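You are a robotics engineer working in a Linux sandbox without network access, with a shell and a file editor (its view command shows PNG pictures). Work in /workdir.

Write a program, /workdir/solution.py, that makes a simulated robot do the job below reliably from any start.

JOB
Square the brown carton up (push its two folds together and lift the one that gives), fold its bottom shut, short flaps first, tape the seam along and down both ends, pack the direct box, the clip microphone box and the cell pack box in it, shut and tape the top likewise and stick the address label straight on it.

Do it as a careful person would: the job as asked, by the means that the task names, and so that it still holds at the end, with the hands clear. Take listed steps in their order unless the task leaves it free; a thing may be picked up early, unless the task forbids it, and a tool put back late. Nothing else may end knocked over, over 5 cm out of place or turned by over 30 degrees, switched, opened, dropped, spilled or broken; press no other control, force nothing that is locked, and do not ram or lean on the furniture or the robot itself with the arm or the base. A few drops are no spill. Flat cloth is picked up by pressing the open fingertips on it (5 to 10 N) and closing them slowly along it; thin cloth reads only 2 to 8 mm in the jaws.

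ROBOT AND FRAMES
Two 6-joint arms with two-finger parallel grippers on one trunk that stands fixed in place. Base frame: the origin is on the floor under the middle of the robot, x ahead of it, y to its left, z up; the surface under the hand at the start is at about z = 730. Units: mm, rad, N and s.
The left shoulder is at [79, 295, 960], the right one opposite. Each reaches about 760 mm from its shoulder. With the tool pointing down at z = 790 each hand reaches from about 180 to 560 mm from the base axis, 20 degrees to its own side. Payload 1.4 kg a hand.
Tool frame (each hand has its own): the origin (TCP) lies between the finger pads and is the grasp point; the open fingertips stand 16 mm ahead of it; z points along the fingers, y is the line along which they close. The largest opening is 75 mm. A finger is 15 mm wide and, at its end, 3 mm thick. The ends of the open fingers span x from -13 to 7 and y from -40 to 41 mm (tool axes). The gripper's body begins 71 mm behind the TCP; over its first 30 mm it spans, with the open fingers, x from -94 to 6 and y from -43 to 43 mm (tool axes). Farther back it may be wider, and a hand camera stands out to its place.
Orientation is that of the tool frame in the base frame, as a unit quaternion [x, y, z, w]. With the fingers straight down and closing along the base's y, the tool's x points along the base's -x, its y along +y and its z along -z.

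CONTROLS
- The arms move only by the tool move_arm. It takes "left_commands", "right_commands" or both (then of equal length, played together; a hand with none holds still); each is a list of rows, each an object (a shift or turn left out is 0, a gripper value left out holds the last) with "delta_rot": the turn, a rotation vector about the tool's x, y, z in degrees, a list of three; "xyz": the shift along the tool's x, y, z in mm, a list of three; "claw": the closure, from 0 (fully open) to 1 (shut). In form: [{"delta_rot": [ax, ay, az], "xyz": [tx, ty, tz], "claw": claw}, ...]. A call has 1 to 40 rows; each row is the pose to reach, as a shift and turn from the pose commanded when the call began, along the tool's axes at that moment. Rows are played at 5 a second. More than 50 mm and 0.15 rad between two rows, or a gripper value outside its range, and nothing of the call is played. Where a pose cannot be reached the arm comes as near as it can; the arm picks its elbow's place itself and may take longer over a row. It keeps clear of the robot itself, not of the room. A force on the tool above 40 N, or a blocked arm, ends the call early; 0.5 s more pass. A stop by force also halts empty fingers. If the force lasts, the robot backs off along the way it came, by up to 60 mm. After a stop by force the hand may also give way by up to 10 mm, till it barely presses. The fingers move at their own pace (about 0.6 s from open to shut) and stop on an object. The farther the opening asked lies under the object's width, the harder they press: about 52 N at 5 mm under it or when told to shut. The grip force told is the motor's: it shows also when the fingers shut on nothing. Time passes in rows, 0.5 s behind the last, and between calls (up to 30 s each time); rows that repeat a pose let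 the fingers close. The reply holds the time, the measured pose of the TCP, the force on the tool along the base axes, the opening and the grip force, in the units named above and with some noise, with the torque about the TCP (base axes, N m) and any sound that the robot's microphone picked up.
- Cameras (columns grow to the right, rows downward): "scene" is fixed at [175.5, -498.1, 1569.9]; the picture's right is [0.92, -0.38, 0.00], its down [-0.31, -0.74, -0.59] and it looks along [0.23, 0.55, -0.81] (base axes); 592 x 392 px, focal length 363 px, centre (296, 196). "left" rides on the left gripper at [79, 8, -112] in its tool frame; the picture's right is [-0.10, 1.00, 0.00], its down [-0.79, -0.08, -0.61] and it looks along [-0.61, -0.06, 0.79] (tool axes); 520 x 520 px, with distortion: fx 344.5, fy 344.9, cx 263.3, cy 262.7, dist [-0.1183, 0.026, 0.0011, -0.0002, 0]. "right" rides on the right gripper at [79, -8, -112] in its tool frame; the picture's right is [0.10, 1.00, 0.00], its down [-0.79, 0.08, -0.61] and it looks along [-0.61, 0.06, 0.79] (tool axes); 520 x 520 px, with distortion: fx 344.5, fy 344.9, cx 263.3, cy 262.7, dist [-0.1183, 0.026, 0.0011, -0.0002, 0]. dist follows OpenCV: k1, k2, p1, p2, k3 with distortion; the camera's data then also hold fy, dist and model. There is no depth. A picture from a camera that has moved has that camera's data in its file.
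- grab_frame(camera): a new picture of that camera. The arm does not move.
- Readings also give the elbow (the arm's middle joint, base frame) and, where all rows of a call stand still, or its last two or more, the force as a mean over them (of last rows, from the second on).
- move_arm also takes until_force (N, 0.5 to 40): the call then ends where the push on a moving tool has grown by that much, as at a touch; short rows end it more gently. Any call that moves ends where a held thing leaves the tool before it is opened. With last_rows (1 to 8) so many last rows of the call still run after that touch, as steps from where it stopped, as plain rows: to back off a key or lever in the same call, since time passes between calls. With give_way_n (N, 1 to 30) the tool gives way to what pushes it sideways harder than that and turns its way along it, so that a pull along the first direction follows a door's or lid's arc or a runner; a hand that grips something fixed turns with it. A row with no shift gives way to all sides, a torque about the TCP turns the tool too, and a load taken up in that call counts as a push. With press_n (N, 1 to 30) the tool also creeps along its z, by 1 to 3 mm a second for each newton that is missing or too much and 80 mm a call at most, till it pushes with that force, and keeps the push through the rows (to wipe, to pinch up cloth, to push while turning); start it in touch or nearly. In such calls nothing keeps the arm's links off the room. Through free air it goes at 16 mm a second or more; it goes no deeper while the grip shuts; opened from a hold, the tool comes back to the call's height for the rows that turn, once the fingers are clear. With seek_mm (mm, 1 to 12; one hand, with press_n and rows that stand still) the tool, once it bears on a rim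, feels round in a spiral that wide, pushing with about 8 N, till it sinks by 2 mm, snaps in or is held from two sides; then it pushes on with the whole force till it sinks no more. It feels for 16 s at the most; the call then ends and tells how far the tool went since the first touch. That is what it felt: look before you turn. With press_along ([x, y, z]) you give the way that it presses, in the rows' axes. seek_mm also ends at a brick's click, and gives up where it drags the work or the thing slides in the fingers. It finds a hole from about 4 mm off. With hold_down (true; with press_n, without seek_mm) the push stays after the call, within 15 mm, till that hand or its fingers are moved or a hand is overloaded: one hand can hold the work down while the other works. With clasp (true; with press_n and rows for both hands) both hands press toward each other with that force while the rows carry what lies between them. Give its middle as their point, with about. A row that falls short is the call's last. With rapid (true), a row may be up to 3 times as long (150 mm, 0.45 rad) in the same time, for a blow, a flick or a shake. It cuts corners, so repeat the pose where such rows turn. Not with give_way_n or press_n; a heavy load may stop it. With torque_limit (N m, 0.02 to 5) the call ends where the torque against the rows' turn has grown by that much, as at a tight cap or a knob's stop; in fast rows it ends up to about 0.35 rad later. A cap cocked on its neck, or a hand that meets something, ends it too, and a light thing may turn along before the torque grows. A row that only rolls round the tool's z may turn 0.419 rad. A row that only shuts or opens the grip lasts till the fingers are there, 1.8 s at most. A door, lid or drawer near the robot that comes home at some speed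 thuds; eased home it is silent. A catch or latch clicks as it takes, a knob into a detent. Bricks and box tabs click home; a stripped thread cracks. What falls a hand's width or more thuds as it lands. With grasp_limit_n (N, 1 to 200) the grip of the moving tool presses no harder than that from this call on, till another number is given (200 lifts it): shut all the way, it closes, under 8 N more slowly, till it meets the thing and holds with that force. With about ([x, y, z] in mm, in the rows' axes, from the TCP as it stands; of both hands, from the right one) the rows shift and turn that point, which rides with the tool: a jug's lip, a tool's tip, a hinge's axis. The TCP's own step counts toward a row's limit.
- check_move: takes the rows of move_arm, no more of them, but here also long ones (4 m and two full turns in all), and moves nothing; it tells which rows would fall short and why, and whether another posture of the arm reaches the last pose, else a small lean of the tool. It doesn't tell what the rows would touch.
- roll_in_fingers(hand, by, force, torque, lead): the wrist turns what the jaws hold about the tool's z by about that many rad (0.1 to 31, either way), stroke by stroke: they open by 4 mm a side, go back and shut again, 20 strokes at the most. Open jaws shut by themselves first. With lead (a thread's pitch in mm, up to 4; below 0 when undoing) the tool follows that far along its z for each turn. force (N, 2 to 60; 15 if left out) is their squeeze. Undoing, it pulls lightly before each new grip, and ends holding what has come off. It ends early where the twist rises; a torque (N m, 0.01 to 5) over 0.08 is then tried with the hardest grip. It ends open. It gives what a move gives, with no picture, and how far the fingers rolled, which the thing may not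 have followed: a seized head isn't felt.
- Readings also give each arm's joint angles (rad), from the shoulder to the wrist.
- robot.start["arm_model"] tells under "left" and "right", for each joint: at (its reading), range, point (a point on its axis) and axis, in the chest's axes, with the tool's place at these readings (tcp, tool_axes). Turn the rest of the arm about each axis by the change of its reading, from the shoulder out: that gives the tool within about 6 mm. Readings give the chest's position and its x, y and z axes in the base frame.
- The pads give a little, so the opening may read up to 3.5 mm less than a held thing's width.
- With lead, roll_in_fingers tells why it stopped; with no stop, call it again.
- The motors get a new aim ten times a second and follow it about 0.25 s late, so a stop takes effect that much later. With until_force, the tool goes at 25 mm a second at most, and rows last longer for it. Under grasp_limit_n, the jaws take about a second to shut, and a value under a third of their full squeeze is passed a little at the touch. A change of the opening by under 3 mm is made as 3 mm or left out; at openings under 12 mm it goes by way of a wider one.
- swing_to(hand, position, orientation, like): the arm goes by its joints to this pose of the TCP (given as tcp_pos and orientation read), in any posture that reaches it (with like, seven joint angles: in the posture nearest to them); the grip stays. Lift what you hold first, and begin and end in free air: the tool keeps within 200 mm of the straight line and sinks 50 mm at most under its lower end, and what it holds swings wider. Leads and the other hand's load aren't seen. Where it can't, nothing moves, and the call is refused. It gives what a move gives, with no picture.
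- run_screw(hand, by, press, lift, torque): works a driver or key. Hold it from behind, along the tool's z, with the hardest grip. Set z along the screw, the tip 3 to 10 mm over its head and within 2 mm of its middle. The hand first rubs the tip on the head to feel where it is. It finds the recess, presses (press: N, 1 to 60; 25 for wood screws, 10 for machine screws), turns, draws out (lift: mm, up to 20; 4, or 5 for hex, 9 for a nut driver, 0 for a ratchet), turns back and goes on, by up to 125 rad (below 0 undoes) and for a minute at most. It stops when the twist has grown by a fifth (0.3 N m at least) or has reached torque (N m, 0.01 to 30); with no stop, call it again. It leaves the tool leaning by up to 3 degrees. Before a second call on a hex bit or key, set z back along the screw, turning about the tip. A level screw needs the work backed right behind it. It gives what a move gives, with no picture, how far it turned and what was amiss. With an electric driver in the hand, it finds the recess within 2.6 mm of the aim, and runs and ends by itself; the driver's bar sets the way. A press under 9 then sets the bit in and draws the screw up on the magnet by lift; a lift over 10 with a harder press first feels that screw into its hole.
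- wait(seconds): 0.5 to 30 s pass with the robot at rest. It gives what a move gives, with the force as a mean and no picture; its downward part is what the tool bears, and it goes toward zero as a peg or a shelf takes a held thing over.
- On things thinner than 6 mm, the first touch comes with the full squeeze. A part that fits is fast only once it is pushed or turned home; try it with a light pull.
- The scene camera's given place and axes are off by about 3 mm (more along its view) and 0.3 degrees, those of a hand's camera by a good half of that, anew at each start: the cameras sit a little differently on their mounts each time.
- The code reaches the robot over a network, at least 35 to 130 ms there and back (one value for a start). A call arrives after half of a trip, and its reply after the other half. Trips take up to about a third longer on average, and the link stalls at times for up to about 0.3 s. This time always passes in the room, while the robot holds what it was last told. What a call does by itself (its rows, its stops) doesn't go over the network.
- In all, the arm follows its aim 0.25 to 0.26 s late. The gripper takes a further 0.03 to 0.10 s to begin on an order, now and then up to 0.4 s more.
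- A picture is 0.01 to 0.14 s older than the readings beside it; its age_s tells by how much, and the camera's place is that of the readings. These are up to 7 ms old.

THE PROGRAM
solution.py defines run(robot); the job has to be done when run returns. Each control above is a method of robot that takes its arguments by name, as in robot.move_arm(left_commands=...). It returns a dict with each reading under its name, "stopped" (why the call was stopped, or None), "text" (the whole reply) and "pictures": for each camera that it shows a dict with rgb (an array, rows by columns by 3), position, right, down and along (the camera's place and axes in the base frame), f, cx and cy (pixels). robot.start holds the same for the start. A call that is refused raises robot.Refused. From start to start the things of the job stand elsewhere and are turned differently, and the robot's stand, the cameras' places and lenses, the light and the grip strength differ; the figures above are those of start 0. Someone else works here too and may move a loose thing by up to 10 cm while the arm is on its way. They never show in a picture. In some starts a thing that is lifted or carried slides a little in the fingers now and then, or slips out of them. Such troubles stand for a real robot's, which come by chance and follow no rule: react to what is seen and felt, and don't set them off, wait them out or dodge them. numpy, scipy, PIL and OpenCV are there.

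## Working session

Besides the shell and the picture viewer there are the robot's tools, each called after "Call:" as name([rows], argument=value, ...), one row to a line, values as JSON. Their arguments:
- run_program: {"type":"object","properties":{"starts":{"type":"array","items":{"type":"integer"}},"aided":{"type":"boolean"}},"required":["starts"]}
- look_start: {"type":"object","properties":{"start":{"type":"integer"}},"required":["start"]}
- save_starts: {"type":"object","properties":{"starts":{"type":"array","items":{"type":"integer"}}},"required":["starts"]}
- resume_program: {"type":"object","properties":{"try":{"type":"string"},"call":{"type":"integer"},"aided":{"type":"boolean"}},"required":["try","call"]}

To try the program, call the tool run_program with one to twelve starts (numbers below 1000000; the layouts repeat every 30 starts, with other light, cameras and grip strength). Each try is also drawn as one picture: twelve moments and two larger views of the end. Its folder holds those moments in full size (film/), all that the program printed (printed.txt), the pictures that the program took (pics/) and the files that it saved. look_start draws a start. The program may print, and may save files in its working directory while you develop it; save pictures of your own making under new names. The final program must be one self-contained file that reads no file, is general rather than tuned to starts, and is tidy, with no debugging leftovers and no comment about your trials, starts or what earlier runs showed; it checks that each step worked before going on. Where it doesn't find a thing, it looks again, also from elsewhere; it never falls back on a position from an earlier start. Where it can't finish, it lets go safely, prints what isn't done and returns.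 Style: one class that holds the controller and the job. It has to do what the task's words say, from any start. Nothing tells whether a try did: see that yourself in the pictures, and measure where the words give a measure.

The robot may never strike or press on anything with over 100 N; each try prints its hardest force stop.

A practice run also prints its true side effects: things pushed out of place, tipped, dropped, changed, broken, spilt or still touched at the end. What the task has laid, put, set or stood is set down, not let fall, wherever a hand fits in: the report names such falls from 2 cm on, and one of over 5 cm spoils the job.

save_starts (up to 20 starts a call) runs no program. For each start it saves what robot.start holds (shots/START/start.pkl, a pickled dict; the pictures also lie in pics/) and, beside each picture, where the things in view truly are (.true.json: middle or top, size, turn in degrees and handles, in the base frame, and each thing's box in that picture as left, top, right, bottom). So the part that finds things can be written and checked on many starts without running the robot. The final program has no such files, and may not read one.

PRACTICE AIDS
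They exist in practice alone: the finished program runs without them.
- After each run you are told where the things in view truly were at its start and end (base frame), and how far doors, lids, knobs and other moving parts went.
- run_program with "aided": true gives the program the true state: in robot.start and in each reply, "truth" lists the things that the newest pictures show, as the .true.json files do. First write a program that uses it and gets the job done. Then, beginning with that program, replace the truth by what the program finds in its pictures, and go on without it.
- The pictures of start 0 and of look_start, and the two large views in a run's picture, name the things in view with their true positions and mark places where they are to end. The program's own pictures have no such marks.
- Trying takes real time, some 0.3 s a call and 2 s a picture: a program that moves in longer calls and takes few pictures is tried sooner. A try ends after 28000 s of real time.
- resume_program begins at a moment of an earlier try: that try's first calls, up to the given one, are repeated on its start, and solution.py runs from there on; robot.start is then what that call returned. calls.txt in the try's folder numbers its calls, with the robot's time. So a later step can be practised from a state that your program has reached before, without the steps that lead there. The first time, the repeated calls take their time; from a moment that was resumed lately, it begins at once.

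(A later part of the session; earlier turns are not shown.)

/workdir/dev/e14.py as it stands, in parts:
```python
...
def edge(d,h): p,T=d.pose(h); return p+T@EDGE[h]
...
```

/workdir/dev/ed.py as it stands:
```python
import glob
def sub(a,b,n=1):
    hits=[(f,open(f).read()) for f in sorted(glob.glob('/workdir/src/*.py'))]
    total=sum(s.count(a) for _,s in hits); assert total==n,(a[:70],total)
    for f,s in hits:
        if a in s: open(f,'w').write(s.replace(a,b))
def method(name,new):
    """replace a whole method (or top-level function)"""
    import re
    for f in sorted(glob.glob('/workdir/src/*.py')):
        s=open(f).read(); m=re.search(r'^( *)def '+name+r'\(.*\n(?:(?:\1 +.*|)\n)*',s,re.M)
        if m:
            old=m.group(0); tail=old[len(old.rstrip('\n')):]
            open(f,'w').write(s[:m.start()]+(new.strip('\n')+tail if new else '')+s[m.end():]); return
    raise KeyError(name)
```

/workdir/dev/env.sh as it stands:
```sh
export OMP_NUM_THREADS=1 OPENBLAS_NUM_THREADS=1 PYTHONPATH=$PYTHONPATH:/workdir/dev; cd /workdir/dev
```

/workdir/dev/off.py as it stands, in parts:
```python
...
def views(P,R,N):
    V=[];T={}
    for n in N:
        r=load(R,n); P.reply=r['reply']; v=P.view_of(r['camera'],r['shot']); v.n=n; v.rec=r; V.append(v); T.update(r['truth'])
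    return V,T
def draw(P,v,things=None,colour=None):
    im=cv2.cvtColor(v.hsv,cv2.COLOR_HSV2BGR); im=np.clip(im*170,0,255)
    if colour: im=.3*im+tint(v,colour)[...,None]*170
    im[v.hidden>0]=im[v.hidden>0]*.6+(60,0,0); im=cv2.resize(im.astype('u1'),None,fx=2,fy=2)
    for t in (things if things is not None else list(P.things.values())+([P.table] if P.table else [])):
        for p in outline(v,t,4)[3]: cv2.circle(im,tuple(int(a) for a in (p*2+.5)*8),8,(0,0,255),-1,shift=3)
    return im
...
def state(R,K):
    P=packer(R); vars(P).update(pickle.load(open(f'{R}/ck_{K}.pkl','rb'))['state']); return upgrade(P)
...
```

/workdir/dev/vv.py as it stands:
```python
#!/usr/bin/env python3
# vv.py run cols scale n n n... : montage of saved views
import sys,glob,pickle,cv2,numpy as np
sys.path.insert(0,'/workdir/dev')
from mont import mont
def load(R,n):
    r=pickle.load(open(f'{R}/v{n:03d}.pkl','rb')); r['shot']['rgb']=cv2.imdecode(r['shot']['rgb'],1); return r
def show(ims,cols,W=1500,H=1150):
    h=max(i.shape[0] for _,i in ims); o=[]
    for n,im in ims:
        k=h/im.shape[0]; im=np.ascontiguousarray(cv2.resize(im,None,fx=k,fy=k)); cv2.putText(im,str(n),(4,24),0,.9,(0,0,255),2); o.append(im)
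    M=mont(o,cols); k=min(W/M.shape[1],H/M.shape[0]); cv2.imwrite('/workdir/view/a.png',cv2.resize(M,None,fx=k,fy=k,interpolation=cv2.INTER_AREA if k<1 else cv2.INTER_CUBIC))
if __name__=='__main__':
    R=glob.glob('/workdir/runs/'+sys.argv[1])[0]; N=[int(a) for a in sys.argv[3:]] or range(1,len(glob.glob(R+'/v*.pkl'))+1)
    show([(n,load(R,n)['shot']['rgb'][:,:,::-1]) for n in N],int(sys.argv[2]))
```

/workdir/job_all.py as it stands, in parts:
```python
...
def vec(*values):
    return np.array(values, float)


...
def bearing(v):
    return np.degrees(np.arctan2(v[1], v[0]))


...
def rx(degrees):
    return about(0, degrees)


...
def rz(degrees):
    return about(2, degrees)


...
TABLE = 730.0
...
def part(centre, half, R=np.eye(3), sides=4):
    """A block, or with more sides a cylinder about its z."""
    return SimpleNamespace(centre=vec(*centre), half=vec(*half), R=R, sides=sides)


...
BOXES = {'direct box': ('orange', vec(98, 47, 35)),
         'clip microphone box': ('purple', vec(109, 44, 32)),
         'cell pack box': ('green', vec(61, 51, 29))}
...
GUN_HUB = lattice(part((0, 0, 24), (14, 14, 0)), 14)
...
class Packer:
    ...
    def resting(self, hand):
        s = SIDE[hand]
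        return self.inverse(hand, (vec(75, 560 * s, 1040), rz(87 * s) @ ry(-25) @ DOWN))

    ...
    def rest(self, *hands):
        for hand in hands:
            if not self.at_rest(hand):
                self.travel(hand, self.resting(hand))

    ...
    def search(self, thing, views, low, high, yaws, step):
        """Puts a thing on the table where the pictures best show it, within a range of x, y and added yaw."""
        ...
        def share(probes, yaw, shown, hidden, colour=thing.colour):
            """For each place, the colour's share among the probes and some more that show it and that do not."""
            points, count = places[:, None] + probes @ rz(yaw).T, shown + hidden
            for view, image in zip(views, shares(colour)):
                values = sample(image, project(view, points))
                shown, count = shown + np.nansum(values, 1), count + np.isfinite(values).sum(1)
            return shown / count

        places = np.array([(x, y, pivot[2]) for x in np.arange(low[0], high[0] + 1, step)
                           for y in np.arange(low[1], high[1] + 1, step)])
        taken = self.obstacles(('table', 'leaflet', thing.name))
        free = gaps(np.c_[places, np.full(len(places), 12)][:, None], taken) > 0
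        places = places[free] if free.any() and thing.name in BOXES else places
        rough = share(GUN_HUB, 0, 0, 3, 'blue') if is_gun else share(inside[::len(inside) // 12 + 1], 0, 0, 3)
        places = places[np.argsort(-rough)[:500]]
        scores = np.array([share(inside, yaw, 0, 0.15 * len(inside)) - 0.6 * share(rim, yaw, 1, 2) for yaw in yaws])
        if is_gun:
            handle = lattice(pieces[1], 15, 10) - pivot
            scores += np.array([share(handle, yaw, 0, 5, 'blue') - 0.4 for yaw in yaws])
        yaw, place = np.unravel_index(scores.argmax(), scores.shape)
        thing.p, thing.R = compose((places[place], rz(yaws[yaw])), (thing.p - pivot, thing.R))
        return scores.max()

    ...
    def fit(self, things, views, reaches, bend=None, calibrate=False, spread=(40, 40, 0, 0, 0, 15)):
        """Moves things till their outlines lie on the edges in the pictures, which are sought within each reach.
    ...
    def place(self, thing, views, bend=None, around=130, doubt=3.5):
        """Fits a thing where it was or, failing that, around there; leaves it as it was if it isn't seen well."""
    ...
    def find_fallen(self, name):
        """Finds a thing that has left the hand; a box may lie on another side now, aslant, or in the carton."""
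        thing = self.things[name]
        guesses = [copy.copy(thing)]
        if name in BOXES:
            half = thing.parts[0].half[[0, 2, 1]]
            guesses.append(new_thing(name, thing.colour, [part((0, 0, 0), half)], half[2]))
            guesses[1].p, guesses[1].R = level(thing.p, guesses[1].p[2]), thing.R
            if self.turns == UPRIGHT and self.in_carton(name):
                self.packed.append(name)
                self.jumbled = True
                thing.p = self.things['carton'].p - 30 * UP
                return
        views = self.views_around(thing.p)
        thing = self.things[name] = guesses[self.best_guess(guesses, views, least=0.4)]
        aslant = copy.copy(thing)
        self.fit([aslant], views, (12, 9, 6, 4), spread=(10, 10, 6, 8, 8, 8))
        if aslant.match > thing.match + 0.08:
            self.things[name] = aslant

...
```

```bash
cd /workdir; cat src/a_poses.py src/g_tape.py; grep -n "GUN" src/a_geometry.py; cat dev/t9.py
```

```text
# ------------------------------------------------------------------------------------------- tool poses
# c is the carton's middle and Y its heading: x away from the robot, y along the seams to the left.

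FOLD_SPOT = {'left': (0, -3, 16), 'right': (0, -30, 16)}
FOLD_LEAN = {'left': -33, 'right': 30}
FOLD_WIDTH = {'left': 0, 'right': 60}
# The height of each fingertip's edge when it sits in a fold, and when the finger rests on the table.
FOLD_HEIGHT = {'left': 2.3, 'right': 9.5}
FOLD_HEEL = {'left': 2.8, 'right': 1.0}
# How far ahead of its middle and how high the carton is clasped as it lies or stands, and the hands' pitch.
CLASP = {LYING: (0, 848, 10), INVERTED: (-44, 851, 62), LYING_AGAIN: (0, 848, 10), UPRIGHT: (-44, 800, 52)}
LIFT = 32
LABEL_ASIDE = -36
STANDING = {INVERTED: TABLE + 121, UPRIGHT: TABLE + 53}
# Tool poses on the gun's handle: the one that works with it, and those that may carry it.
GUN_WORK = vec(-42, -18.5, -2), rz(180) @ DOWN
GUN_CARRY = [(GUN_WORK[0], ry(-pitch) @ GUN_WORK[1]) for pitch in (0, 12, -12)]
GUN_CARRY += [(vec(-72, -18.5, -2), ry(-pitch) @ DOWN) for pitch in (0, 10, 20, 30, 40, 50)]
GUN_CARRY += [(vec(-52, -18.5, -2), ry(-pitch) @ GUN_WORK[1]) for pitch in (-24, 24)]
# Where each box goes in the carton, how far from its middle it is gripped, and how the hand leans there.
PACKING = {'direct box': ((-7, -11), 22, 0), 'clip microphone box': ((18, -37), 36, -8),
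           'cell pack box': ((16, 60), -12, -9)}


def level(point, height):
    return vec(point[0], point[1], height)


def at_fold(hand, c, Y, out, height):
    """A leaning fingertip beside a fold of the flat carton."""
    point = level(c, TABLE + height) + Y @ vec(0, SIDE[hand] * (174 + out), 0)
    return tip_at(point, Y @ rx(FOLD_LEAN[hand]) @ DOWN, FOLD_SPOT[hand])


def in_notch(foot, Y, shear, up=0):
    """The right pad's corner in the notch on top of the wall that stands on foot, and that corner's place."""
    point = foot + Y @ vec(0, -140 * cos(shear) - 2, 140 * sin(shear) + up)
    return tip_at(point, Y @ rx(np.interp(shear, (100, 130), (30, 12))) @ DOWN, FOLD_SPOT['right']), point


def hinged_at(c, Y, foot, tipped):
    """The middle of the tube when it is tipped about its far lower edge, which is foot ahead of its middle."""
    return c + Y @ (np.eye(3) - ry(tipped)) @ vec(foot, 0, -74)


def at_fork(c, Y, tipped, pitch, depth, low=0):
    """The right fingers around the upper near flap of the tube, whose edge is depth inside and low under them."""
    R = Y @ ry(90 - pitch) @ rz(25) @ ry(90) @ rz(-90)
    return c + Y @ ry(tipped) @ vec(-121, 0, 72) + R @ vec(0, -low, depth - 16), R


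def astride(hand, point, Y, pitch, out):
    """An open hand whose lower pad faces an end wall, level with a point of the carton's middle plane.

    Close to the robot the hand leans more, so that its camera keeps clear.
    """
    s = SIDE[hand]
    for lean in range(44, 67):
        p, R = tip_at(point + Y @ vec(0, s * (104 + out), 0), Y @ ry(-pitch) @ rx(-s * lean) @ DOWN,
                      (-1.5, s * 37.5, 16))
        if (p + R @ vec(79, 8 * s, -112))[0] > 210:
            break
    return p, R


def sideways(hand, lean, pitch):
    """Tool axes of a hand that reaches in from its own side with the camera underneath."""
    return ry(-pitch) @ rx(-SIDE[hand] * lean) @ rz(-90 * SIDE[hand]) @ DOWN


def on_short_flap(hand, c, Y, angle, radius=56, out=0):
    """Tool pose, point of touch and way of the push for shut fingers that fold a short flap in."""
    s = SIDE[hand]
    normal = Y @ vec(0, s * cos(angle), sin(angle))
    point = c + Y @ vec(8, s * (102 - radius * sin(angle)), 47 + radius * cos(angle)) + (2 + out) * normal
    R = Y @ sideways(hand, np.interp(angle, (0, 90, 135, 160), (52, 45, 36, 25)), 6)
    return tip_at(point, R, (np.interp(angle, (35, 60), (-9, 6)), 0, 16)), point, -normal


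def inside_short_flap(hand, c, Y, angle, radius=55, out=0):
    """The same for the outer pad of a hand that bends a short flap outward."""
    s = SIDE[hand]
    normal = Y @ vec(0, s * cos(angle), -sin(angle))
    point = c + Y @ vec(0, s * (102 + radius * sin(angle)), 47 + radius * cos(angle)) - (2 + out) * normal
    R = Y @ ry(-10) @ rx(-s * np.interp(angle, (0, 70), (8, 45))) @ DOWN
    return tip_at(point, R, (-1.5, -s * 25, 16)), point, normal


def on_long_flap(hand, c, Y, angle, radius=56, out=0):
    """The same for a long flap: the left hand has the far one, the right hand the near one."""
    s = SIDE[hand]
    normal = Y @ vec(s * cos(angle), 0, sin(angle))
    point = (c + Y @ vec(s * (72 - radius * sin(angle)), 8 + 4 * s, 51 + radius * cos(angle))
             + (2 + out + 5 * cos(angle)) * normal)
    R = Y @ sideways(hand, np.interp(angle, (0, 40), (58, 52)), 8)
    return tip_at(point, R, (6 * sin(angle), 0, 16)), point, -normal


def on_both_flaps(c, Y, angle, up=0):
    """Tool pose, point of touch and opening for the left hand with a finger on each long flap."""
    point = c + Y @ vec(0, 80, 51 + 52 * cos(angle) + 2 * sin(angle) + up)
    return tip_at(point, Y @ sideways('left', 45, 0), (6, 0, 16)), point, 2 * (72 - 52 * sin(angle))


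def over_the_gun(c, Y, up, x=8, heading=-80, roll=-48):
    """The left fingertips on the shut flaps, reaching over the gun at the carton's left end."""
    return tip_at(c + Y @ vec(x, 0, 54 + up), Y @ rz(heading) @ ry(-34) @ rz(roll) @ DOWN)


def gun_at(c, Y, place, raised):
    """Pose of the gun with its roller at a place, counted from the middle of the carton's top."""
    R = Y @ rz(-90) @ rx(90) @ rz(-raised)
    return c + Y @ (place + 54 * UP) - R @ ROLLER, R


def box_grip(thing, yaw, pitch, offset, depth):
    """Tool pose in a box's frame, and the box's width between the pads."""
    half = thing.parts[0].half
    point = rz(yaw) @ vec(-offset, 0, half[2] - depth)
    return tip_at(point, rz(yaw) @ ry(-pitch) @ DOWN), 2 * half[1 if yaw % 180 == 0 else 0]


def opening_for(name, girth):
    return min(WIDEST, girth + (44 if name == 'gun' else 20))


def label_axes(pitch, skew, flip):
    """Axes of a tool that pinches a level label which stretches along -y from it."""
    return rx(-pitch) @ DOWN @ ry(skew) @ rz(180 * flip)


def on_top(point, heading, roll, lean=38):
    """Shut fingertips on a point, leaning so far that the give of the wrist keeps their push light."""
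    return tip_at(point, rz(heading) @ ry(-lean) @ rz(roll) @ DOWN, (6, 0, 16))

    # ----------------------------------------------------------------------------------------------- taping

    def gun_aim(self, y, z, raised, force=(0, 0)):
        """The right hand's aim for the roller at y and z from the middle of the carton's top, with a push."""
        (c, Y), gun = self.frame(), self.things['gun']
        pose = gun_at(c, Y, vec(2, y, z) + self.trim, raised)
        push = pose[0] + pose[1] @ ROLLER, Y @ vec(0, *force)
        return self.bearing_load('right', compose(pose, invert(gun.grip)), push)

    def roll(self, *stages):
        """Leads the roller from place to place, and trims its aim by what it misses where it does not press."""
        (c, Y), gun = self.frame(), self.things['gun']
        for y, z, raised, *force in stages:
            self.move({'right': self.gun_aim(y, z, raised, force or (0, 0))}, step=8, hold=1)
            miss = vec(2, y, z + 54) - (gun.p + gun.R @ ROLLER - c) @ Y
            self.trim = self.trim + np.clip(0.6 * miss, -6, 6) * (vec(0, *(force or (0, 0))) == 0)

    def check_gun(self):
        """Makes sure that the gun has not slid far in the fingers."""
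        self.check_grip('right')
        p, R = compose(self.things['gun'].grip, GUN_WORK)
        if np.linalg.norm(p) > 22 or angle_between(np.eye(3), R) > 14:
            raise RuntimeError('the gun has slid in the hand')

    def hold_flaps(self):
        """Presses both long flaps shut with the left hand."""
        pose, _, width = on_both_flaps(*self.frame(), 45, 25)
        self.approach('carton', lambda: {'left': on_both_flaps(*self.frame(), 45, 25)[0]}, {'left': width})
        way, widths = [], []
        for angle in np.linspace(45, 90, 10):
            pose, point, width = on_both_flaps(*self.frame(), angle)
            way.append(self.pushing('left', pose, (point, -np.interp(angle, (45, 90), (0, 10)) * UP)))
            widths.append(width)
        self.move({'left': way}, step=12, width={'left': widths}, hold=2)
        self.set_flaps(self.open_end() + 2, 90)
        if (self.spot('left', (6, 0, 16)) - point)[2] > 9:
            raise RuntimeError('the long flaps do not shut')

    def pin_carton(self):
        """Presses the carton down with the left hand, in the way that leaves the gun the most room."""
        c, Y = self.frame()
        right = np.array([self.posture('right', self.gun_aim(y, z, 3)) for y, z in ((88, 12), (108, 14), (120, -12))])

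        def room(way):
            q = np.array([self.inverse('left', over_the_gun(c, Y, up, *way)) for up in (2, 55)])
            gap = ball_gaps(self.balls('left', q), self.balls('right', right).reshape(-1, 4))
            return min(slack(q).min() + 5, self.leeway('left', q, right).min(), gap.min() - 10)

        way = max(itertools.product((8, -10), (-80, -65, -95), (-48, -70)), key=room)
        above, touch = over_the_gun(c, Y, 55, *way), over_the_gun(c, Y, 2, *way)
        self.travel('left', above)
        self.move({'left': shifted(touch, 6 * UP)})
        self.move({'left': self.pushing('left', touch, (touch[0] + 16 * touch[1][:, 2], -11 * UP))}, step=5, hold=1)
        return above

    def lay_tape(self):
        """Rolls the tape up the right wall, along the seam and down the left wall, and cuts it."""
        Y, sounds = self.frame()[1], len(self.sounds)
        with self.keeping('left'):
            self.move({'right': self.gun_aim(-140, -50, 80)}, hold=2)
            self.check_gun()
            self.roll((-130, -50, 80), (-122, -50, 80), *[(-116, z, 80, 5, 0) for z in (-50, -25, -4)])
            if not self.heard('rip', sounds):
                raise RuntimeError('the tape does not take on the carton')
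            self.roll((-116, -2, 80, 1, 0), (-116, 8, 80), (-106, 20, 80), (-86, 18, 76), (-86, 18, 76))
            self.check_gun()
            self.roll((-86, 12, 75, 1, -2), (-84, 12, 75, 1, -5), (-80, 12, 73, 1, -7), (-60, 12, 70, 1, -7),
                      (-40, 12, 70, 1, -7))
        with self.keeping('right'):
            self.move({'left': shifted(self.aimed('left'), Y @ vec(0, 15, 50))}, step=8)
            self.move({'left': shifted(self.aimed('left'), Y @ vec(0, 100, 30))})
            self.travel('left', self.resting('left'), 0)
            self.roll(*[(y, 12, np.interp(y, (-40, 75), (70, 3)), 1, -7) for y in (-10, 20, 50, 75, 88)])
            above = self.pin_carton()
            self.check_gun()
            self.roll((94, 13, 3, 1, 0), (108, 14, 3, 1, 0), (119, 6, 3), (120, -12, 3))
            sounds = len(self.sounds)
            self.roll((116, -12, 3, -2, 0), *[(116, z, 3, -5, 0) for z in (-14, -25, -40, -55)], (119, -55, 3))
            laid = self.heard('rip', sounds)
            self.move({'left': above}, step=15)
            self.rest('left')
        for y in (126, 145, 170, 195, 220, 240, 260):
            if not self.heard('snap', sounds):
                self.roll((y, -55, np.interp(y, (120, 170), (10, 45))))
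        if not (laid and self.heard('snap', sounds)):
            raise RuntimeError('the tape is not laid to its end and cut')

    def tape(self):
        """Tapes the folded end of the carton and puts the gun down again."""
        end = self.open_end()
        self.rest('left')
        self.look('gun')
        self.ready_gun()
        gun = self.take('right', 'gun', GUN_WORK, 22, 200)
        self.trim = np.zeros(3)
        self.travel('right', self.gun_aim(-190, -20, 75), hold=3)
        self.check_gun()
        with self.keeping('right'):
            self.hold_flaps()
        self.lay_tape()
        self.taped.append(end)
        self.set_flaps(end, 90)
        self.set_down('right', gun.origin)

    def shut(self):
        """Folds and tapes the end of the carton that points up, short flaps first."""
        end = self.open_end()
        if end not in self.taped:
            if self.things['carton'].shape[end:end + 2].min() < 75:
                self.fold_short_flaps()
            self.bring('tape')
            if self.things['carton'].shape[end + 2:end + 4].min() < 40:
                self.fold_long_flaps()
            self.tape()
        bend = np.zeros(9)
        bend[end + 2:end + 4] = 10
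        if self.look('carton', bend).shape[end + 2:end + 4].min() < 72:
            self.taped.remove(end)
            raise RuntimeError('the tape does not hold the flaps')
        self.set_flaps(end + 2, 90)
254:GUN = [part((38, 9, -0.5), (53, 53, 24), sides=20), part((-86.5, -18.5, 0), (17.5, 13, 62.5), ry(90), sides=8)]
255:GUN_HUB = lattice(part((0, 0, 24), (14, 14, 0)), 14)
256:GUN_NOSE = [part((95, -35, 0), (58, 27, 28))]
def run(robot):
    d = main(robot)
    rng = np.random.default_rng(int(robot.start['pictures']['scene']['rgb'].astype(int).sum()))
    d.survey(); d.choose_stations(); d.ready_gun()
    for k in range(4):
        gun = d.take('right', 'gun', GUN_WORK, 22, 200)
        c = vec(430, -290, rng.choice([783, 851]))
        goal = d.posture('right', d.bearing_load('right', compose(gun_at(c, rz(0), vec(2, -190, -20), 75), invert(gun.grip))))
        way = d.route('right', goal); prev = ([d.aim['right']] + way)[-2]; frac = rng.uniform(0.75, 1)
        d.follow('right', way[:-1] + [prev + frac * (way[-1] - prev)], hold=0)
        d.grip('right', 50); d.let_go()
        n = d.npic + 1; views = d.views_around(gun.p); t = d.seen.get('blue tape gun') or d.truth.get('blue tape gun')
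        d.log('DROP', f'{frac:.2f} z{c[2]:.0f}', 'views', n, d.npic, fmt(gun.p), {k: t.get(k) for k in ('centre', 'yaw', 'tilt', 'foot_top_z', 'handles')})
        d.checkpoint(f'd{k}')
        if t['tilt'] > 20 or t['centre'][2] < 700: break
        try: d.find_fallen('gun'); d.mislaid.clear(); d.ready_gun()
        except RuntimeError as e: d.log(e); break
```

```bash
cd /workdir; sed -n 195,305p src/a_geometry.py; cat src/a_pictures.py; sed -n 1,45p src/d_stations.py; sed -n 125,170p src/d_stations.py
```

```text
        radius = max(3, 1.5 + 17 * along)
        y, z = side * (width / 2 + 1.5 + 17 * along), 13 - 81 * along
        balls.append(beads((6 - radius, y, z), (radius - 10 - 85 * along, y, z), radius, count))
    return np.vstack(balls)


# ----------------------------------------------------------------------------------------------- things

def part(centre, half, R=np.eye(3), sides=4):
    """A block, or with more sides a cylinder about its z."""
    return SimpleNamespace(centre=vec(*centre), half=vec(*half), R=R, sides=sides)


def corners(piece):
    angles = (np.arange(piece.sides) + 0.5) * 360 / piece.sides
    ring = np.c_[cos(angles), sin(angles)] * (np.sqrt(2) if piece.sides == 4 else 1.01)
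    local = np.vstack([np.c_[ring, np.full(piece.sides, z)] for z in (-1, 1)])
    return piece.centre + (local * piece.half) @ piece.R.T


def lattice(piece, spacing, inset=0.0):
    """Points that fill a part evenly."""
    spans = np.maximum(piece.half - inset, 0)
    local = np.array(list(itertools.product(*[np.linspace(-h, h, 1 + int(np.ceil(2 * h / spacing))) for h in spans])))
    if piece.sides > 4:
        local = local[np.linalg.norm(local[:, :2], axis=1) <= spans[0] * 1.05]
    return piece.centre + local @ piece.R.T


def gaps(balls, pieces):
    """Least distance between balls (..., n, 4) and parts, for each leading index."""
    R = np.array([piece.R for piece in pieces])
    centre = np.einsum('ki,kij->kj', [piece.centre for piece in pieces], R)
    local = (balls[..., :3] @ np.concatenate(R, 1)).reshape(balls.shape[:-1] + (-1, 3)) - centre
    beyond = np.abs(local) - np.array([piece.half for piece in pieces])
    outside = np.maximum(beyond, 0)
    distance = np.sqrt(np.einsum('...i,...i', outside, outside)) + np.minimum(beyond.max(-1), 0)
    return (distance.min(-1) - balls[..., 3]).min(-1)


def gap_between(pieces, others):
    """Least distance between two sets of parts."""
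    own = np.vstack([lattice(piece, 30) for piece in pieces])
    foreign = np.vstack([corners(piece) for piece in others])
    return min(gaps(np.c_[own, np.zeros(len(own))], others), gaps(np.c_[foreign, np.zeros(len(foreign))], pieces))


def ball_gaps(a, b):
    """Least distance between two sets of balls, for each leading index."""
    square = ((a[..., :3] ** 2).sum(-1)[..., None] + (b[..., :3] ** 2).sum(-1)[..., None, :]
              - 2 * a[..., :3] @ np.swapaxes(b[..., :3], -1, -2))
    return (np.sqrt(np.maximum(square, 0)) - a[..., 3:] - b[..., None, :, 3]).min((-1, -2))


BOXES = {'direct box': ('orange', vec(98, 47, 35)),
         'clip microphone box': ('purple', vec(109, 44, 32)),
         'cell pack box': ('green', vec(61, 51, 29))}
WEIGHTS = {'gun': 3.5, 'carton': 0.0, 'label': 0.0}
ROLLER = vec(141.5, -50.5, 0)
GUN = [part((38, 9, -0.5), (53, 53, 24), sides=20), part((-86.5, -18.5, 0), (17.5, 13, 62.5), ry(90), sides=8)]
GUN_HUB = lattice(part((0, 0, 24), (14, 14, 0)), 14)
GUN_NOSE = [part((95, -35, 0), (58, 27, 28))]
FEEDER = [part((0, 4, -0.5), (59.5, 55, 37))]
FEEDER_LIP = [part((0, -55, 35), (45, 4, 2)), part((0, -70, 30), (31, 16, 12))]
LABEL = [part((0, 0, 0), (28, 45, 0.3))]
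LABEL_ON_FEEDER = vec(0, -38, 37.5)
LEAFLET = [part((0, 0, 0), (2, 210, 148), ry(27))]
LEAFLET_STAND = [part((20, 0, -8), (20, 228, 148), ry(27))]
PLATFORM = [part((-125, 0, 430), (300, 450, 430)), part((0, 0, 1200), (80, 70, 500))]
TABLE_TOP = part((700, 0, TABLE - 200), (900, 1500, 200))

# The carton's own x runs along its seams, y from its front to its back wall and z from its bottom to its top.
# Its shape is the angle between its walls, then the angles of its flaps: two short and two long at each end.
SHEAR, BOTTOM, TOP = 0, 1, 5
ON_ITS_FRONT = np.array([[0.0, 0, 1], [1, 0, 0], [0, 1, 0]])
LYING, INVERTED, LYING_AGAIN, UPRIGHT = range(4)


def carton_parts(shape):
    across = vec(-cos(shape[SHEAR]), sin(shape[SHEAR]), 0)
    along = vec(1, 0, 0)
    walls = [(side * 100 * along, side * np.cross(across, UP), 70, 47) for side in (1, -1)]
    walls += [(side * 70 * across, side * vec(0, 1, 0), 102, 51) for side in (-1, 1)]
    pieces = []
    for index, (middle, out, length, height) in enumerate(walls):
        R = np.array([out, np.cross(UP, out), UP]).T
        pieces.append(part(middle + 2 * out, (2, length, height), R))
        for end, first in ((-1, BOTTOM), (1, TOP)):
            folded = R @ ry(-end * shape[first + index])
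            hinge = middle + 2 * out + end * height * UP
            pieces.append(part(hinge + end * 35 * folded[:, 2], (2, length - 3, 35), folded))
    return pieces


def parts_of(thing, hidden=False):
    """The parts of a thing in the base frame; with hidden, also those that do not bear its colour."""
    pieces = thing.parts if thing.shape is None else carton_parts(thing.shape)
    return [part(thing.p + thing.R @ piece.centre, piece.half, thing.R @ piece.R, piece.sides)
            for piece in pieces + (thing.extra if hidden else [])]


def points_of(thing):
    return np.vstack([corners(piece) for piece in parts_of(thing)])


def new_thing(name, colour, parts, height, shape=None, extra=()):
    """A thing on the table; balance is where its weight bears, in its own frame."""
    return SimpleNamespace(name=name, colour=colour, parts=parts, extra=list(extra), shape=shape,
                           weight=WEIGHTS.get(name, 1.5), balance=vec(25 * (name == 'gun'), 0, 0),
                           height=height, p=vec(0, 0, TABLE + height), R=np.eye(3), match=0.0, doubt=np.inf,
                           holder=None, grip=None, girth=0.0, origin=None)


# --------------------------------------------------------------------------------------------- pictures

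# Hue, its tolerance, and the least and most saturation of each colour.
COLOURS = {'brown': (32, 13, 0.19, 0.66), 'orange': (24, 11, 0.49, 2), 'purple': (265, 28, 0.17, 2),
           'green': (137, 40, 0.17, 2), 'blue': (215, 22, 0.3, 2)}


def ramp(x, middle, width):
    return np.clip((x - middle) / width + 0.5, 0, 1)


def project(view, points):
    local = (points - view.p) @ view.R
    return local[..., :2] / np.maximum(local[..., 2:], 1.0) * view.f + view.c


def sample(image, pixels):
    """Image values at pixel places of any shape; NaN outside."""
    flat = np.clip(pixels.reshape(-1, 2), -9, 9999).astype(np.float32)
    rows = np.resize(flat, (len(flat) // 512 + 1, 512, 2))
    values = cv2.remap(image, rows, None, cv2.INTER_LINEAR, borderValue=np.nan)
    return values.ravel()[:len(flat)].reshape(pixels.shape[:-1])


def paint(mask, view, points):
    """Fills the outline of some points; gives the indices of its corners, or none if it is behind the camera."""
    ahead = np.flatnonzero((points - view.p) @ view.R[:, 2] > 12)
    if len(ahead) < min(len(points), max(8, len(points) // 2)):
        return []
    pixels = project(view, points[ahead]).astype(np.float32)
    hull = cv2.convexHull(pixels, returnPoints=False)[:, 0]
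    cv2.fillConvexPoly(mask, (pixels[hull] * 8).round().astype(np.int32), 1, shift=3)
    return ahead[hull]


def tint(view, colour):
    """How much each pixel has a colour, from 0 to 1."""
    if colour not in view.tints:
        hue, saturation, value = cv2.split(view.hsv)
        if colour in COLOURS:
            middle, span, least, most = COLOURS[colour]
            share = (ramp(span, np.abs(wrap(hue - middle)), 0.4 * span) * ramp(saturation, least, 0.12)
                     * ramp(most, saturation, 0.12))
        elif colour == 'gun':
            share = np.maximum(tint(view, 'orange'), tint(view, 'blue'))
        elif colour == 'dark':
            share = ramp(0.56, value, 0.15) * ramp(0.4, saturation, 0.1)
        elif colour == 'pale':
            share = ramp(value, 0.6, 0.15) * ramp(0.17, saturation, 0.1)
        else:
            fine = np.abs(cv2.GaussianBlur(value, (0, 0), 0.8) - cv2.GaussianBlur(value, (0, 0), 2.5))
            share = ramp(cv2.blur(ramp(fine, 0.035, 0.03), (9, 9) if view.camera == 'scene' else (21, 21)), 0.2, 0.3)
        view.tints[colour] = (255 * share).round().astype(np.uint8)
    return view.tints[colour].astype(np.float32) / 255


def contrast(view, colour):
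    """A measure that falls evenly across the edges of a colour."""
    _, saturation, value = cv2.split(view.hsv)
    return -value if colour == 'dark' else -saturation if colour == 'pale' else saturation * np.sqrt(value)


def outline(view, thing, spacing=7):
    """Places on a thing's outline: two corners of the thing, the share between them, pixel and outward normal."""
    mask = np.zeros(view.hidden.shape, np.uint8)
    points, edges, first = [], [], 0
    for piece in parts_of(thing):
        points.append(corners(piece))
        hull = paint(mask, view, points[-1])
        edges += [(first + a, first + b) for a, b in zip(hull, np.roll(hull, -1))]
        first += len(points[-1])
    points = np.vstack(points)
    a, b = np.array(edges, int).reshape(-1, 2).T
    along = project(view, points[b]) - project(view, points[a])
    length = np.linalg.norm(along, axis=1)
    counts = np.where(length > 4, np.clip(length / spacing, 1, 80), 0).astype(int)
    edge = np.repeat(np.arange(len(a)), counts)
    share = ((np.arange(len(edge)) - (np.cumsum(counts) - counts)[edge] + 0.5) / counts[edge])[:, None]
    a, b, normal = a[edge], b[edge], along[edge, ::-1] * (1, -1) / length[edge, None]
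    pixel = project(view, points[a] * (1 - share) + points[b] * share)
    keep = sample(mask.astype(np.float32), pixel + 2 * normal) < 0.3
    return a[keep], b[keep], share[keep], pixel[keep], normal[keep]


def edge_offsets(share, level, pixel, normal, reach):
    """How far out along each normal a colour ends; NaN where it does not."""
    k = 2 + reach // 12
    offsets = np.arange(-reach - k, reach + k + 1)
    line = pixel[:, None] + offsets[:, None] * normal[:, None]
    means = np.lib.stride_tricks.sliding_window_view(sample(share, line), k, axis=1).mean(-1)
    drop = np.nan_to_num(means[:, :-k - 1] - means[:, k + 1:])
    best = (drop * (1 - 0.4 * (offsets[k:-k] / reach) ** 2)).argmax(1)
    rows = np.arange(len(pixel))
    near = np.nan_to_num(sample(level, line)[rows[:, None], best[:, None] + k + np.arange(-2, 3)])
    fall = np.maximum(-np.diff(near), 1e-6) ** 2
    found = offsets[best + k] + fall @ np.arange(-1.5, 2) / fall.sum(1) + 0.4
    return np.where(drop[rows, best] > 0.45, found, np.nan)

    # ---------------------------------------------------------------------------------- places to work at

    def frame(self):
        """The carton's middle and heading."""
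        carton = self.things['carton']
        return carton.p, rz(bearing(carton.R[:, 0]) - 90)

    def posed_carton(self, turns, c, Y, shape):
        """A copy of the carton after so many quarter turns away from the robot."""
        carton = copy.copy(self.things['carton'])
        carton.p, carton.R, carton.shape = c, Y @ ry(90 * turns) @ ON_ITS_FRONT, vec(*shape)
        self.stand(carton)
        return carton

    def set_carton(self, turns, c, Y, shape):
        self.turns, self.things['carton'] = turns, self.posed_carton(turns, c, Y, shape)

    def on_table(self, points):
        """How far inside the table's front and left edges the outermost point lies."""
        local = (points - self.table.p) @ self.table.R
        return np.minimum(local[..., 0], -local[..., 1]).min(-1)

    def ease(self, hand, poses, width, skip=(), load=None):
        """For each pose, the smaller of the arm's clearance and its slack."""
        q = self.inverse(hand, (np.array([p for p, _ in poses]), np.array([R for _, R in poses])))
        ease = slack(q)
        good = ease > -10
        if good.any():
            ease[good] = np.minimum(ease[good], self.clearance(hand, q[good], skip, width, load))
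        return ease

    def rehearsal(self, station, c, Y):
        """The outermost tool poses (hand, poses, width, load) and the shapes of the carton in the work at a place."""
        gun = self.things['gun'], invert(GUN_WORK)
        keys, cartons = [], []

        def tipping(middle):
            keys.append(('right', [at_fork(middle, Y, 0, 58, depth, 5) for depth in (-35, 28)], 45, None))

        def sliding(middle):
            keys.extend((hand, [astride(hand, level(middle, z) + Y @ vec(-44, 0, 0), Y, 52, 15)
                                for z in (800, 900)], WIDEST, None) for hand in HANDS)

        if station == 'square':
        self.stations['pack'] = self.best_place('pack', vec(410, 45, 0), ['gun'])
        if self.things['carton'].shape[SHEAR] < 20:
            self.stations['square'] = self.frame()
            if self.comfort('square', *self.frame(), ['gun']) < 10:
                self.stations['square'] = self.best_place('square', vec(440, -160, 0), ['gun'], 25)

    def reserved(self, stations):
        """Balls that fill the room which the arms and the carton need at these stations."""
        balls, cartons = [], []
        for station in stations:
            keys, shapes = self.rehearsal(station, *self.stations[station])
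            cartons += shapes
            for hand, poses, width, load in keys:
                for pose in poses:
                    q = self.inverse(hand, pose)
                    balls += [self.balls(hand, q, width, load)] if slack(q) > -12 else []
        if 'square' in stations:
            (a, A), (b, B), flat = self.frame(), self.stations['square'], self.things['carton'].shape
            spin = wrap(bearing(B[:, 0]) - bearing(A[:, 0]))
            cartons += [self.posed_carton(LYING, a + (b - a) * share, rz(spin * part_way) @ A, flat)
                        for share in (0, 1) for part_way in np.linspace(0, 1, 1 + int(abs(spin) / 15))]
        points = np.vstack([lattice(piece, 50) for carton in cartons for piece in parts_of(carton)])
        balls = np.vstack(balls + [np.c_[points, np.full(len(points), 8)]])
        return balls[balls[:, 2] - balls[:, 3] < TABLE + 85]

    def room_for(self, thing, reserved):
        """How far a thing is from the reserved room, from all other things and from the table's edges."""
        pieces = parts_of(thing, hidden=True)
        points = np.vstack([lattice(piece, 30) for piece in pieces])
        others = self.obstacles(('table', 'carton', thing.name))
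        return min(gaps(reserved, pieces), gaps(np.c_[points, np.zeros(len(points))], others) - 8,
                   self.on_table(points) + 8)

    def free_places(self, thing, reserved, xs, ys, yaws):
        """Copies of a thing at places on the table, each with its room, if it has any."""
        places = []
        for x, y in itertools.product(xs, ys):
            ball = vec(x, y, thing.p[2], 20)[None]
            if ball_gaps(ball, reserved) < 0 or self.on_table(ball[:, :3]) < 25:
                continue
            near = reserved[np.linalg.norm(reserved[:, :2] - (x, y), axis=1) < 260]
            for yaw in yaws:
                moved = copy.copy(thing)
                moved.p, moved.R = ball[0, :3], rz(yaw)
                places.append((self.room_for(moved, near if len(near) else reserved), moved))
        return [place for place in places if place[0] > -10]
```

```bash
cd /workdir; . dev/env.sh; cat off.py; cat sc.py; python3 sc.py 4 099_102:31,32 099_104:46,47,48 099_105:73,74,75 099_107:25,26 099_108:31,32 099_109:31,32,33
```

```text
# offline helpers: load the source and saved views
import sys,glob,pickle,cv2,numpy as np,time,copy
sys.path.insert(0,'/workdir/dev')
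from vv import load,show
exec(compile(''.join(open(f).read() for f in sorted(glob.glob('/workdir/src/*.py'))),'/workdir/job_all.py','exec'))
open('/workdir/job_all.py','w').write(''.join(open(f).read() for f in sorted(glob.glob('/workdir/src/*.py'))))
np.set_printoptions(suppress=True,linewidth=200,precision=1)
def packer(R):
    class Rb: start=pickle.load(open(sorted(glob.glob(R+'/start.pkl') or glob.glob('/workdir/runs/*_'+R.split('_')[-1]+'/start.pkl'))[-1],'rb'))
    return Packer(Rb)
def views(P,R,N):
    V=[];T={}
    for n in N:
        r=load(R,n); P.reply=r['reply']; v=P.view_of(r['camera'],r['shot']); v.n=n; v.rec=r; V.append(v); T.update(r['truth'])
    return V,T
def draw(P,v,things=None,colour=None):
    im=cv2.cvtColor(v.hsv,cv2.COLOR_HSV2BGR); im=np.clip(im*170,0,255)
    if colour: im=.3*im+tint(v,colour)[...,None]*170
    im[v.hidden>0]=im[v.hidden>0]*.6+(60,0,0); im=cv2.resize(im.astype('u1'),None,fx=2,fy=2)
    for t in (things if things is not None else list(P.things.values())+([P.table] if P.table else [])):
        for p in outline(v,t,4)[3]: cv2.circle(im,tuple(int(a) for a in (p*2+.5)*8),8,(0,0,255),-1,shift=3)
    return im
NAMES={'gun':'blue tape gun','feeder':'label feeder','leaflet':'carton leaflet',**{n:n for n in BOXES}}
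def carton_truth(T):
    a=90
    for n,f in(('left wall',lambda v:v),('right wall',lambda v:v),('back wall',lambda v:180-v)):
        if 'brown carton '+n in T: a=f(T['brown carton '+n]['now'])
    e=vec(-cos(a),sin(a),0); W={'front':-70*e,'back':70*e,'left':vec(100,0,0),'right':vec(-100,0,0)}; M=[];Q=[]
    for w,m in W.items():
        t=T.get('brown carton' if w=='front' else f'brown carton {w} wall')
        if t: M.append(m+{'front':vec(0,-2,0),'back':vec(0,2,0),'left':2*np.cross(e,UP),'right':-2*np.cross(e,UP)}[w]); Q.append(t['centre'])
        for end,sg in(('top',1),('bottom',-1)):
            t=T.get(f'brown carton {w} {end} flap')
            if t: M.append(m+{'front':vec(0,-2,0),'back':vec(0,2,0),'left':2*np.cross(e,UP),'right':-2*np.cross(e,UP)}[w]+vec(0,0,sg*(51 if w in('front','back') else 47))); Q.append(t['pivot'])
    M=np.array(M);Q=np.array(Q,float)
    if len(M)<3: return None
    R=Rotation.align_vectors(Q-Q.mean(0),M-M.mean(0))[0].as_matrix(); return Q.mean(0)-R@M.mean(0),R,a
def upgrade(P):
    for n,t in P.things.items():
        for k,v in vars(new_thing(n,t.colour,t.parts,t.p[2]-TABLE)).items(): vars(t).setdefault(k,v)
    return P
def state(R,K):
    P=packer(R); vars(P).update(pickle.load(open(f'{R}/ck_{K}.pkl','rb'))['state']); return upgrade(P)
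def surveyed(n):
    R=f'/workdir/runs/S_start{n}'; P=packer(R); P.error,P.things,P.table,T=pickle.load(open(R+'/survey.pkl','rb')); P.unseen=[part(P.table.p+P.table.R@vec(780,0,0),(100,1500,900),P.table.R)]
    P.aim={h:P.resting(h) for h in HANDS}; return upgrade(P)
def eases(P,st,x,y,a):
    keys,cartons=P.rehearsal(st,vec(x,y,TABLE),rz(a))
    return f'{x} {y} {a} '+' '.join(h[0]+','.join(f'{min(e,30):.0f}'.replace('30','.').replace('-100','X') for e in P.ease(h,poses,w,('table','carton','gun',*BOXES),l)) for h,poses,w,l in keys)+f" T{P.on_table(vec(x,y,0)[None]):.0f}"
#!/usr/bin/env python3
# sc.py cols RUN:n ... : montage of saved views from several runs (n<0 counts from the end)
from vv import *
ims=[]
for a in sys.argv[2:]:
    r,N=a.split(':'); R=glob.glob('/workdir/runs/'+r.replace('_','_start'))[0]; M=len(glob.glob(R+'/v*.pkl'))
    for n in map(int,N.split(',')):
        n=n if n>0 else M+1+n; ims.append((f"{r.split('_')[1]}:{n}",load(R,n)['shot']['rgb'][:,:,::-1]))
show(ims,int(sys.argv[1]),1400,900)
```

View /workdir/view/a.png

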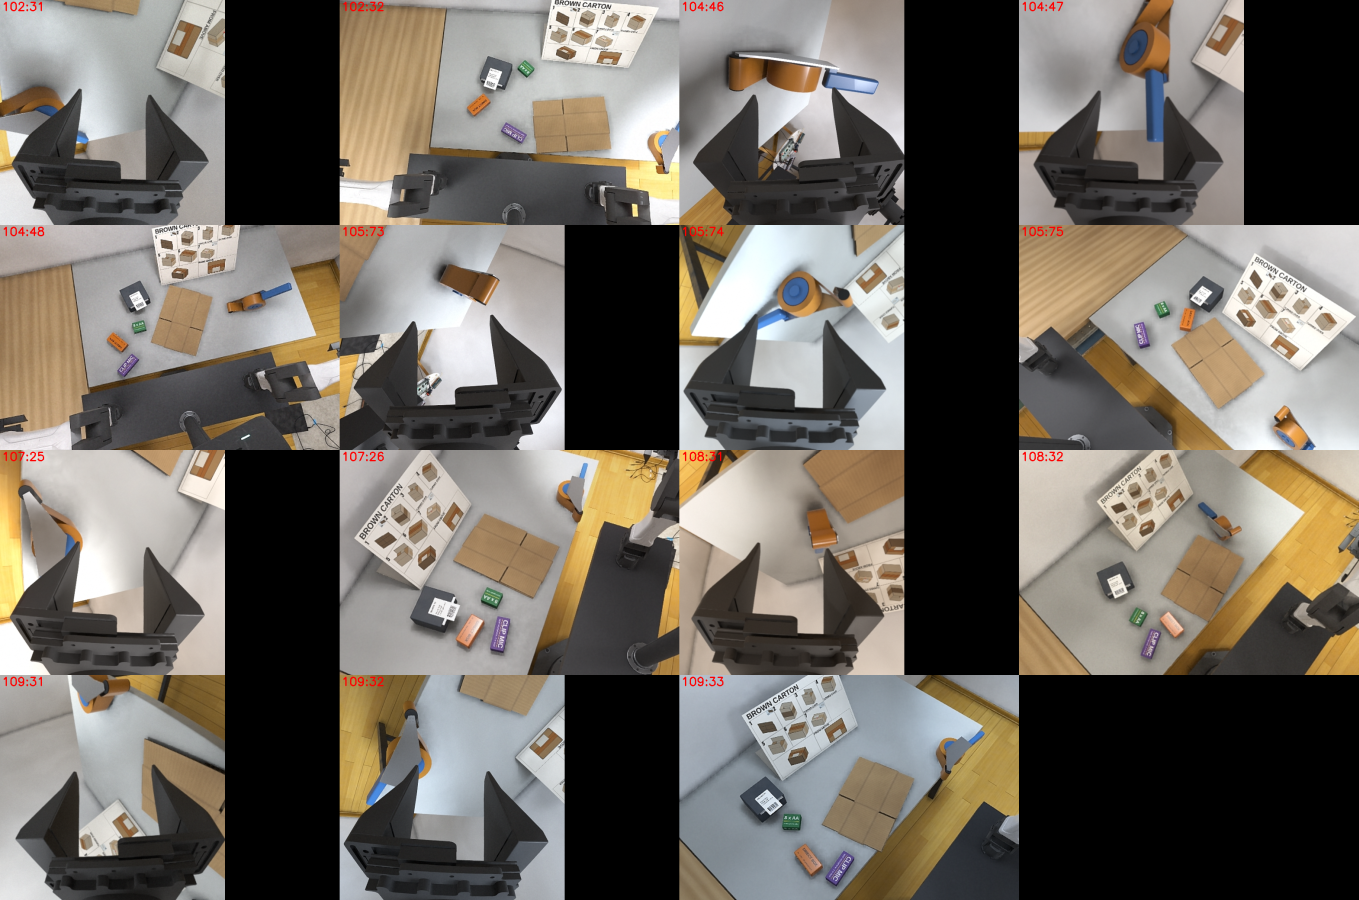

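```bash
cd /workdir; cp -r src src_bak6; . dev/env.sh; cat > /tmp/e1.py <<'EOF'
from ed import *
sub("""GUN_NOSE = [part((95, -35, 0), (58, 27, 28))]
""","""GUN_NOSE = [part((95, -35, 0), (58, 27, 28))]
# The gun's axes and height as it may rest: flat, on its back, on its nose and on either edge.
GUN_RESTS = [(np.eye(3), 29), (rx(180), 26), (rx(-90) @ rz(47), 87), (rx(-90) @ rz(-21), 49), (rx(90) @ rz(6), 47)]
""")
sub("""        rough = share(GUN_HUB, 0, 0, 3, 'blue') if is_gun else share(inside[::len(inside) // 12 + 1], 0, 0, 3)
""","""        if is_gun:
            rough = share(GUN_HUB, 0, 0, 3, 'blue' if lies_flat(thing) else 'gun')
        else:
            rough = share(inside[::len(inside) // 12 + 1], 0, 0, 3)
""")
sub("""def new_thing(""","""def lies_flat(thing):
    return thing.R[2, 2] > 0.8


def resting_at(thing, place, rest):
    \"\"\"A copy of a thing at a place on the table, in a way of resting.\"\"\"
    moved = copy.copy(thing)
    moved.p, moved.R = vec(*place.p[:2], TABLE + rest[1]), rz(bearing(place.R[:, 0])) @ rest[0]
    return moved


def new_thing(""")
sub("""        guesses = [copy.copy(thing)]
        if name in BOXES:
""","""        guesses = [resting_at(thing, thing, rest) for rest in GUN_RESTS] if name == 'gun' else [copy.copy(thing)]
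        if name in BOXES:
""")
EOF
python3 /tmp/e1.py; cat > g1.py <<'EOF'
from off import *
import re
ims=[]
for R,K,N in [('099_start102','d0',(31,32)),('099_start104','d0',(31,32,33)),('099_start104','d1',(46,47,48)),('099_start105','d0',(31,32)),('099_start105','d1',(53,54,55)),('099_start105','d2',(73,74,75)),('099_start107','d0',(25,26)),('099_start108','d0',(31,32)),('099_start109','d0',(31,32,33))]:
    R='/workdir/runs/'+R; P=state(R,K); V,T=views(P,R,N); g=P.things['gun']; t=T.get('blue tape gun')
    t0=time.time(); G=[resting_at(g,g,r) for r in GUN_RESTS]; out=[]
    for x in G:
        ok=P.place(x,V,None,260); out.append(f"{'+' if ok else '-'}{x.match:.2f} d{x.doubt:.1f} e{np.linalg.norm(x.p-t['centre']):.0f}")
    print(R[-3:],K,t['centre'],t['tilt'],'|',' | '.join(out),f'{time.time()-t0:.0f}s')
EOF
python3 g1.py
```

```text
102 d0 [301.0, -671.0, 757.0] 176 | -0.95 d3.7 e213 | -0.95 d3.7 e213 | -0.95 d3.7 e222 | -0.95 d3.7 e215 | -0.95 d3.7 e214 2s
104 d0 [540.0, -392.0, 759.0] 0 | +0.75 d1.3 e6 | +0.47 d1.5 e11 | -0.92 d4.3 e168 | -0.92 d4.3 e159 | -0.92 d4.3 e159 3s
104 d1 [429.0, -482.0, 817.0] 90 | -0.94 d4.3 e62 | -0.94 d4.3 e64 | -0.94 d4.3 e21 | -0.94 d4.3 e43 | -0.94 d4.3 e45 3s
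105 d0 [599.0, -551.0, 759.0] 0 | +0.88 d1.4 e8 | +0.48 d1.9 e12 | -0.96 d4.4 e171 | -0.96 d4.4 e162 | -0.96 d4.4 e162 2s
105 d1 [586.0, -411.0, 763.0] 6 | +0.56 d1.4 e7 | +0.42 d1.4 e13 | -0.94 d4.0 e177 | -0.94 d4.0 e169 | -0.94 d4.0 e169 3s
105 d2 [463.0, -543.0, 779.0] 90 | -0.89 d3.9 e49 | -0.89 d3.9 e50 | -0.89 d3.9 e59 | +0.56 d1.6 e8 | -0.89 d3.9 e45 3s
107 d0 [310.0, -632.0, 757.0] 176 | -0.92 d4.3 e187 | +0.43 d3.1 e2 | -0.92 d4.3 e197 | -0.92 d4.3 e188 | -0.92 d4.3 e188 2s
108 d0 [565.0, -492.0, 779.0] 90 | -0.94 d4.3 e110 | -0.94 d4.3 e111 | +0.50 d2.1 e62 | +0.65 d1.7 e9 | +0.52 d2.0 e5 2s
109 d0 [364.0, -650.0, 757.0] 174 | -0.97 d3.7 e166 | -0.97 d3.7 e166 | -0.97 d3.7 e177 | -0.97 d3.7 e168 | -0.97 d3.7 e167 3s
```

```bash
cd /workdir; grep -n "GUN_RESTS\|lies_flat\|resting_at" src/*.py; . dev/env.sh; cat > g2.py <<'EOF'
from off import *
ims=[]
for R,K,N,k in [('099_start102','d0',(31,32),1),('099_start104','d1',(46,47,48),2),('099_start107','d0',(25,26),1),('099_start109','d0',(31,32,33),1),('099_start108','d0',(31,32),3)]:
    R='/workdir/runs/'+R; P=state(R,K); V,T=views(P,R,N); g=P.things['gun']; t=T.get('blue tape gun')
    x=resting_at(g,g,GUN_RESTS[k]); s=P.search(x,V,g.p-260,g.p+260,np.arange(-180,181,8),9); p0=x.p.copy()
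    P.fit([x],V,(18,9,4))
    print(R[-3:],t['centre'],t['yaw'],'search',round(s,2),p0,'fit',x.p,round(bearing(x.R[:,0])),round(x.match,2),round(x.doubt,1))
    for v in V: ims.append((f'{R[-3:]}:{v.n}',draw(P,v,[x],'gun')))
show(ims,4,1400,1000)
EOF
python3 g2.py
```

```text
src/a_geometry.py:258:GUN_RESTS = [(np.eye(3), 29), (rx(180), 26), (rx(-90) @ rz(47), 87), (rx(-90) @ rz(-21), 49), (rx(90) @ rz(6), 47)]
src/a_geometry.py:302:def lies_flat(thing):
src/a_geometry.py:306:def resting_at(thing, place, rest):
src/c_vision.py:99:            rough = share(GUN_HUB, 0, 0, 3, 'blue' if lies_flat(thing) else 'gun')
src/c_vision.py:416:        guesses = [resting_at(thing, thing, rest) for rest in GUN_RESTS] if name == 'gun' else [copy.copy(thing)]
102 [301.0, -671.0, 757.0] 146.0 search 0.01 [ 223.5 -635.6  756. ] fit [ 239.  -644.5  756. ] 7 0.36 3.3
104 [429.0, -482.0, 817.0] 84.0 search 0.15 [ 423.7 -429.4  817. ] fit [ 417.1 -442.6  817. ] 77 0.15 1.6
107 [310.0, -632.0, 757.0] 92.0 search -0.09 [ 322.3 -625.   756. ] fit [ 310.8 -634.   756. ] 93 0.43 3.1
109 [364.0, -650.0, 757.0] 83.0 search -0.12 [ 403.2 -610.2  756. ] fit [ 410.3 -612.9  756. ] -45 0.18 2.1
108 [565.0, -492.0, 779.0] 163.0 search 0.06 [ 570.4 -487.4  779. ] fit [ 574.3 -491.1  779. ] 164 0.65 1.7
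```

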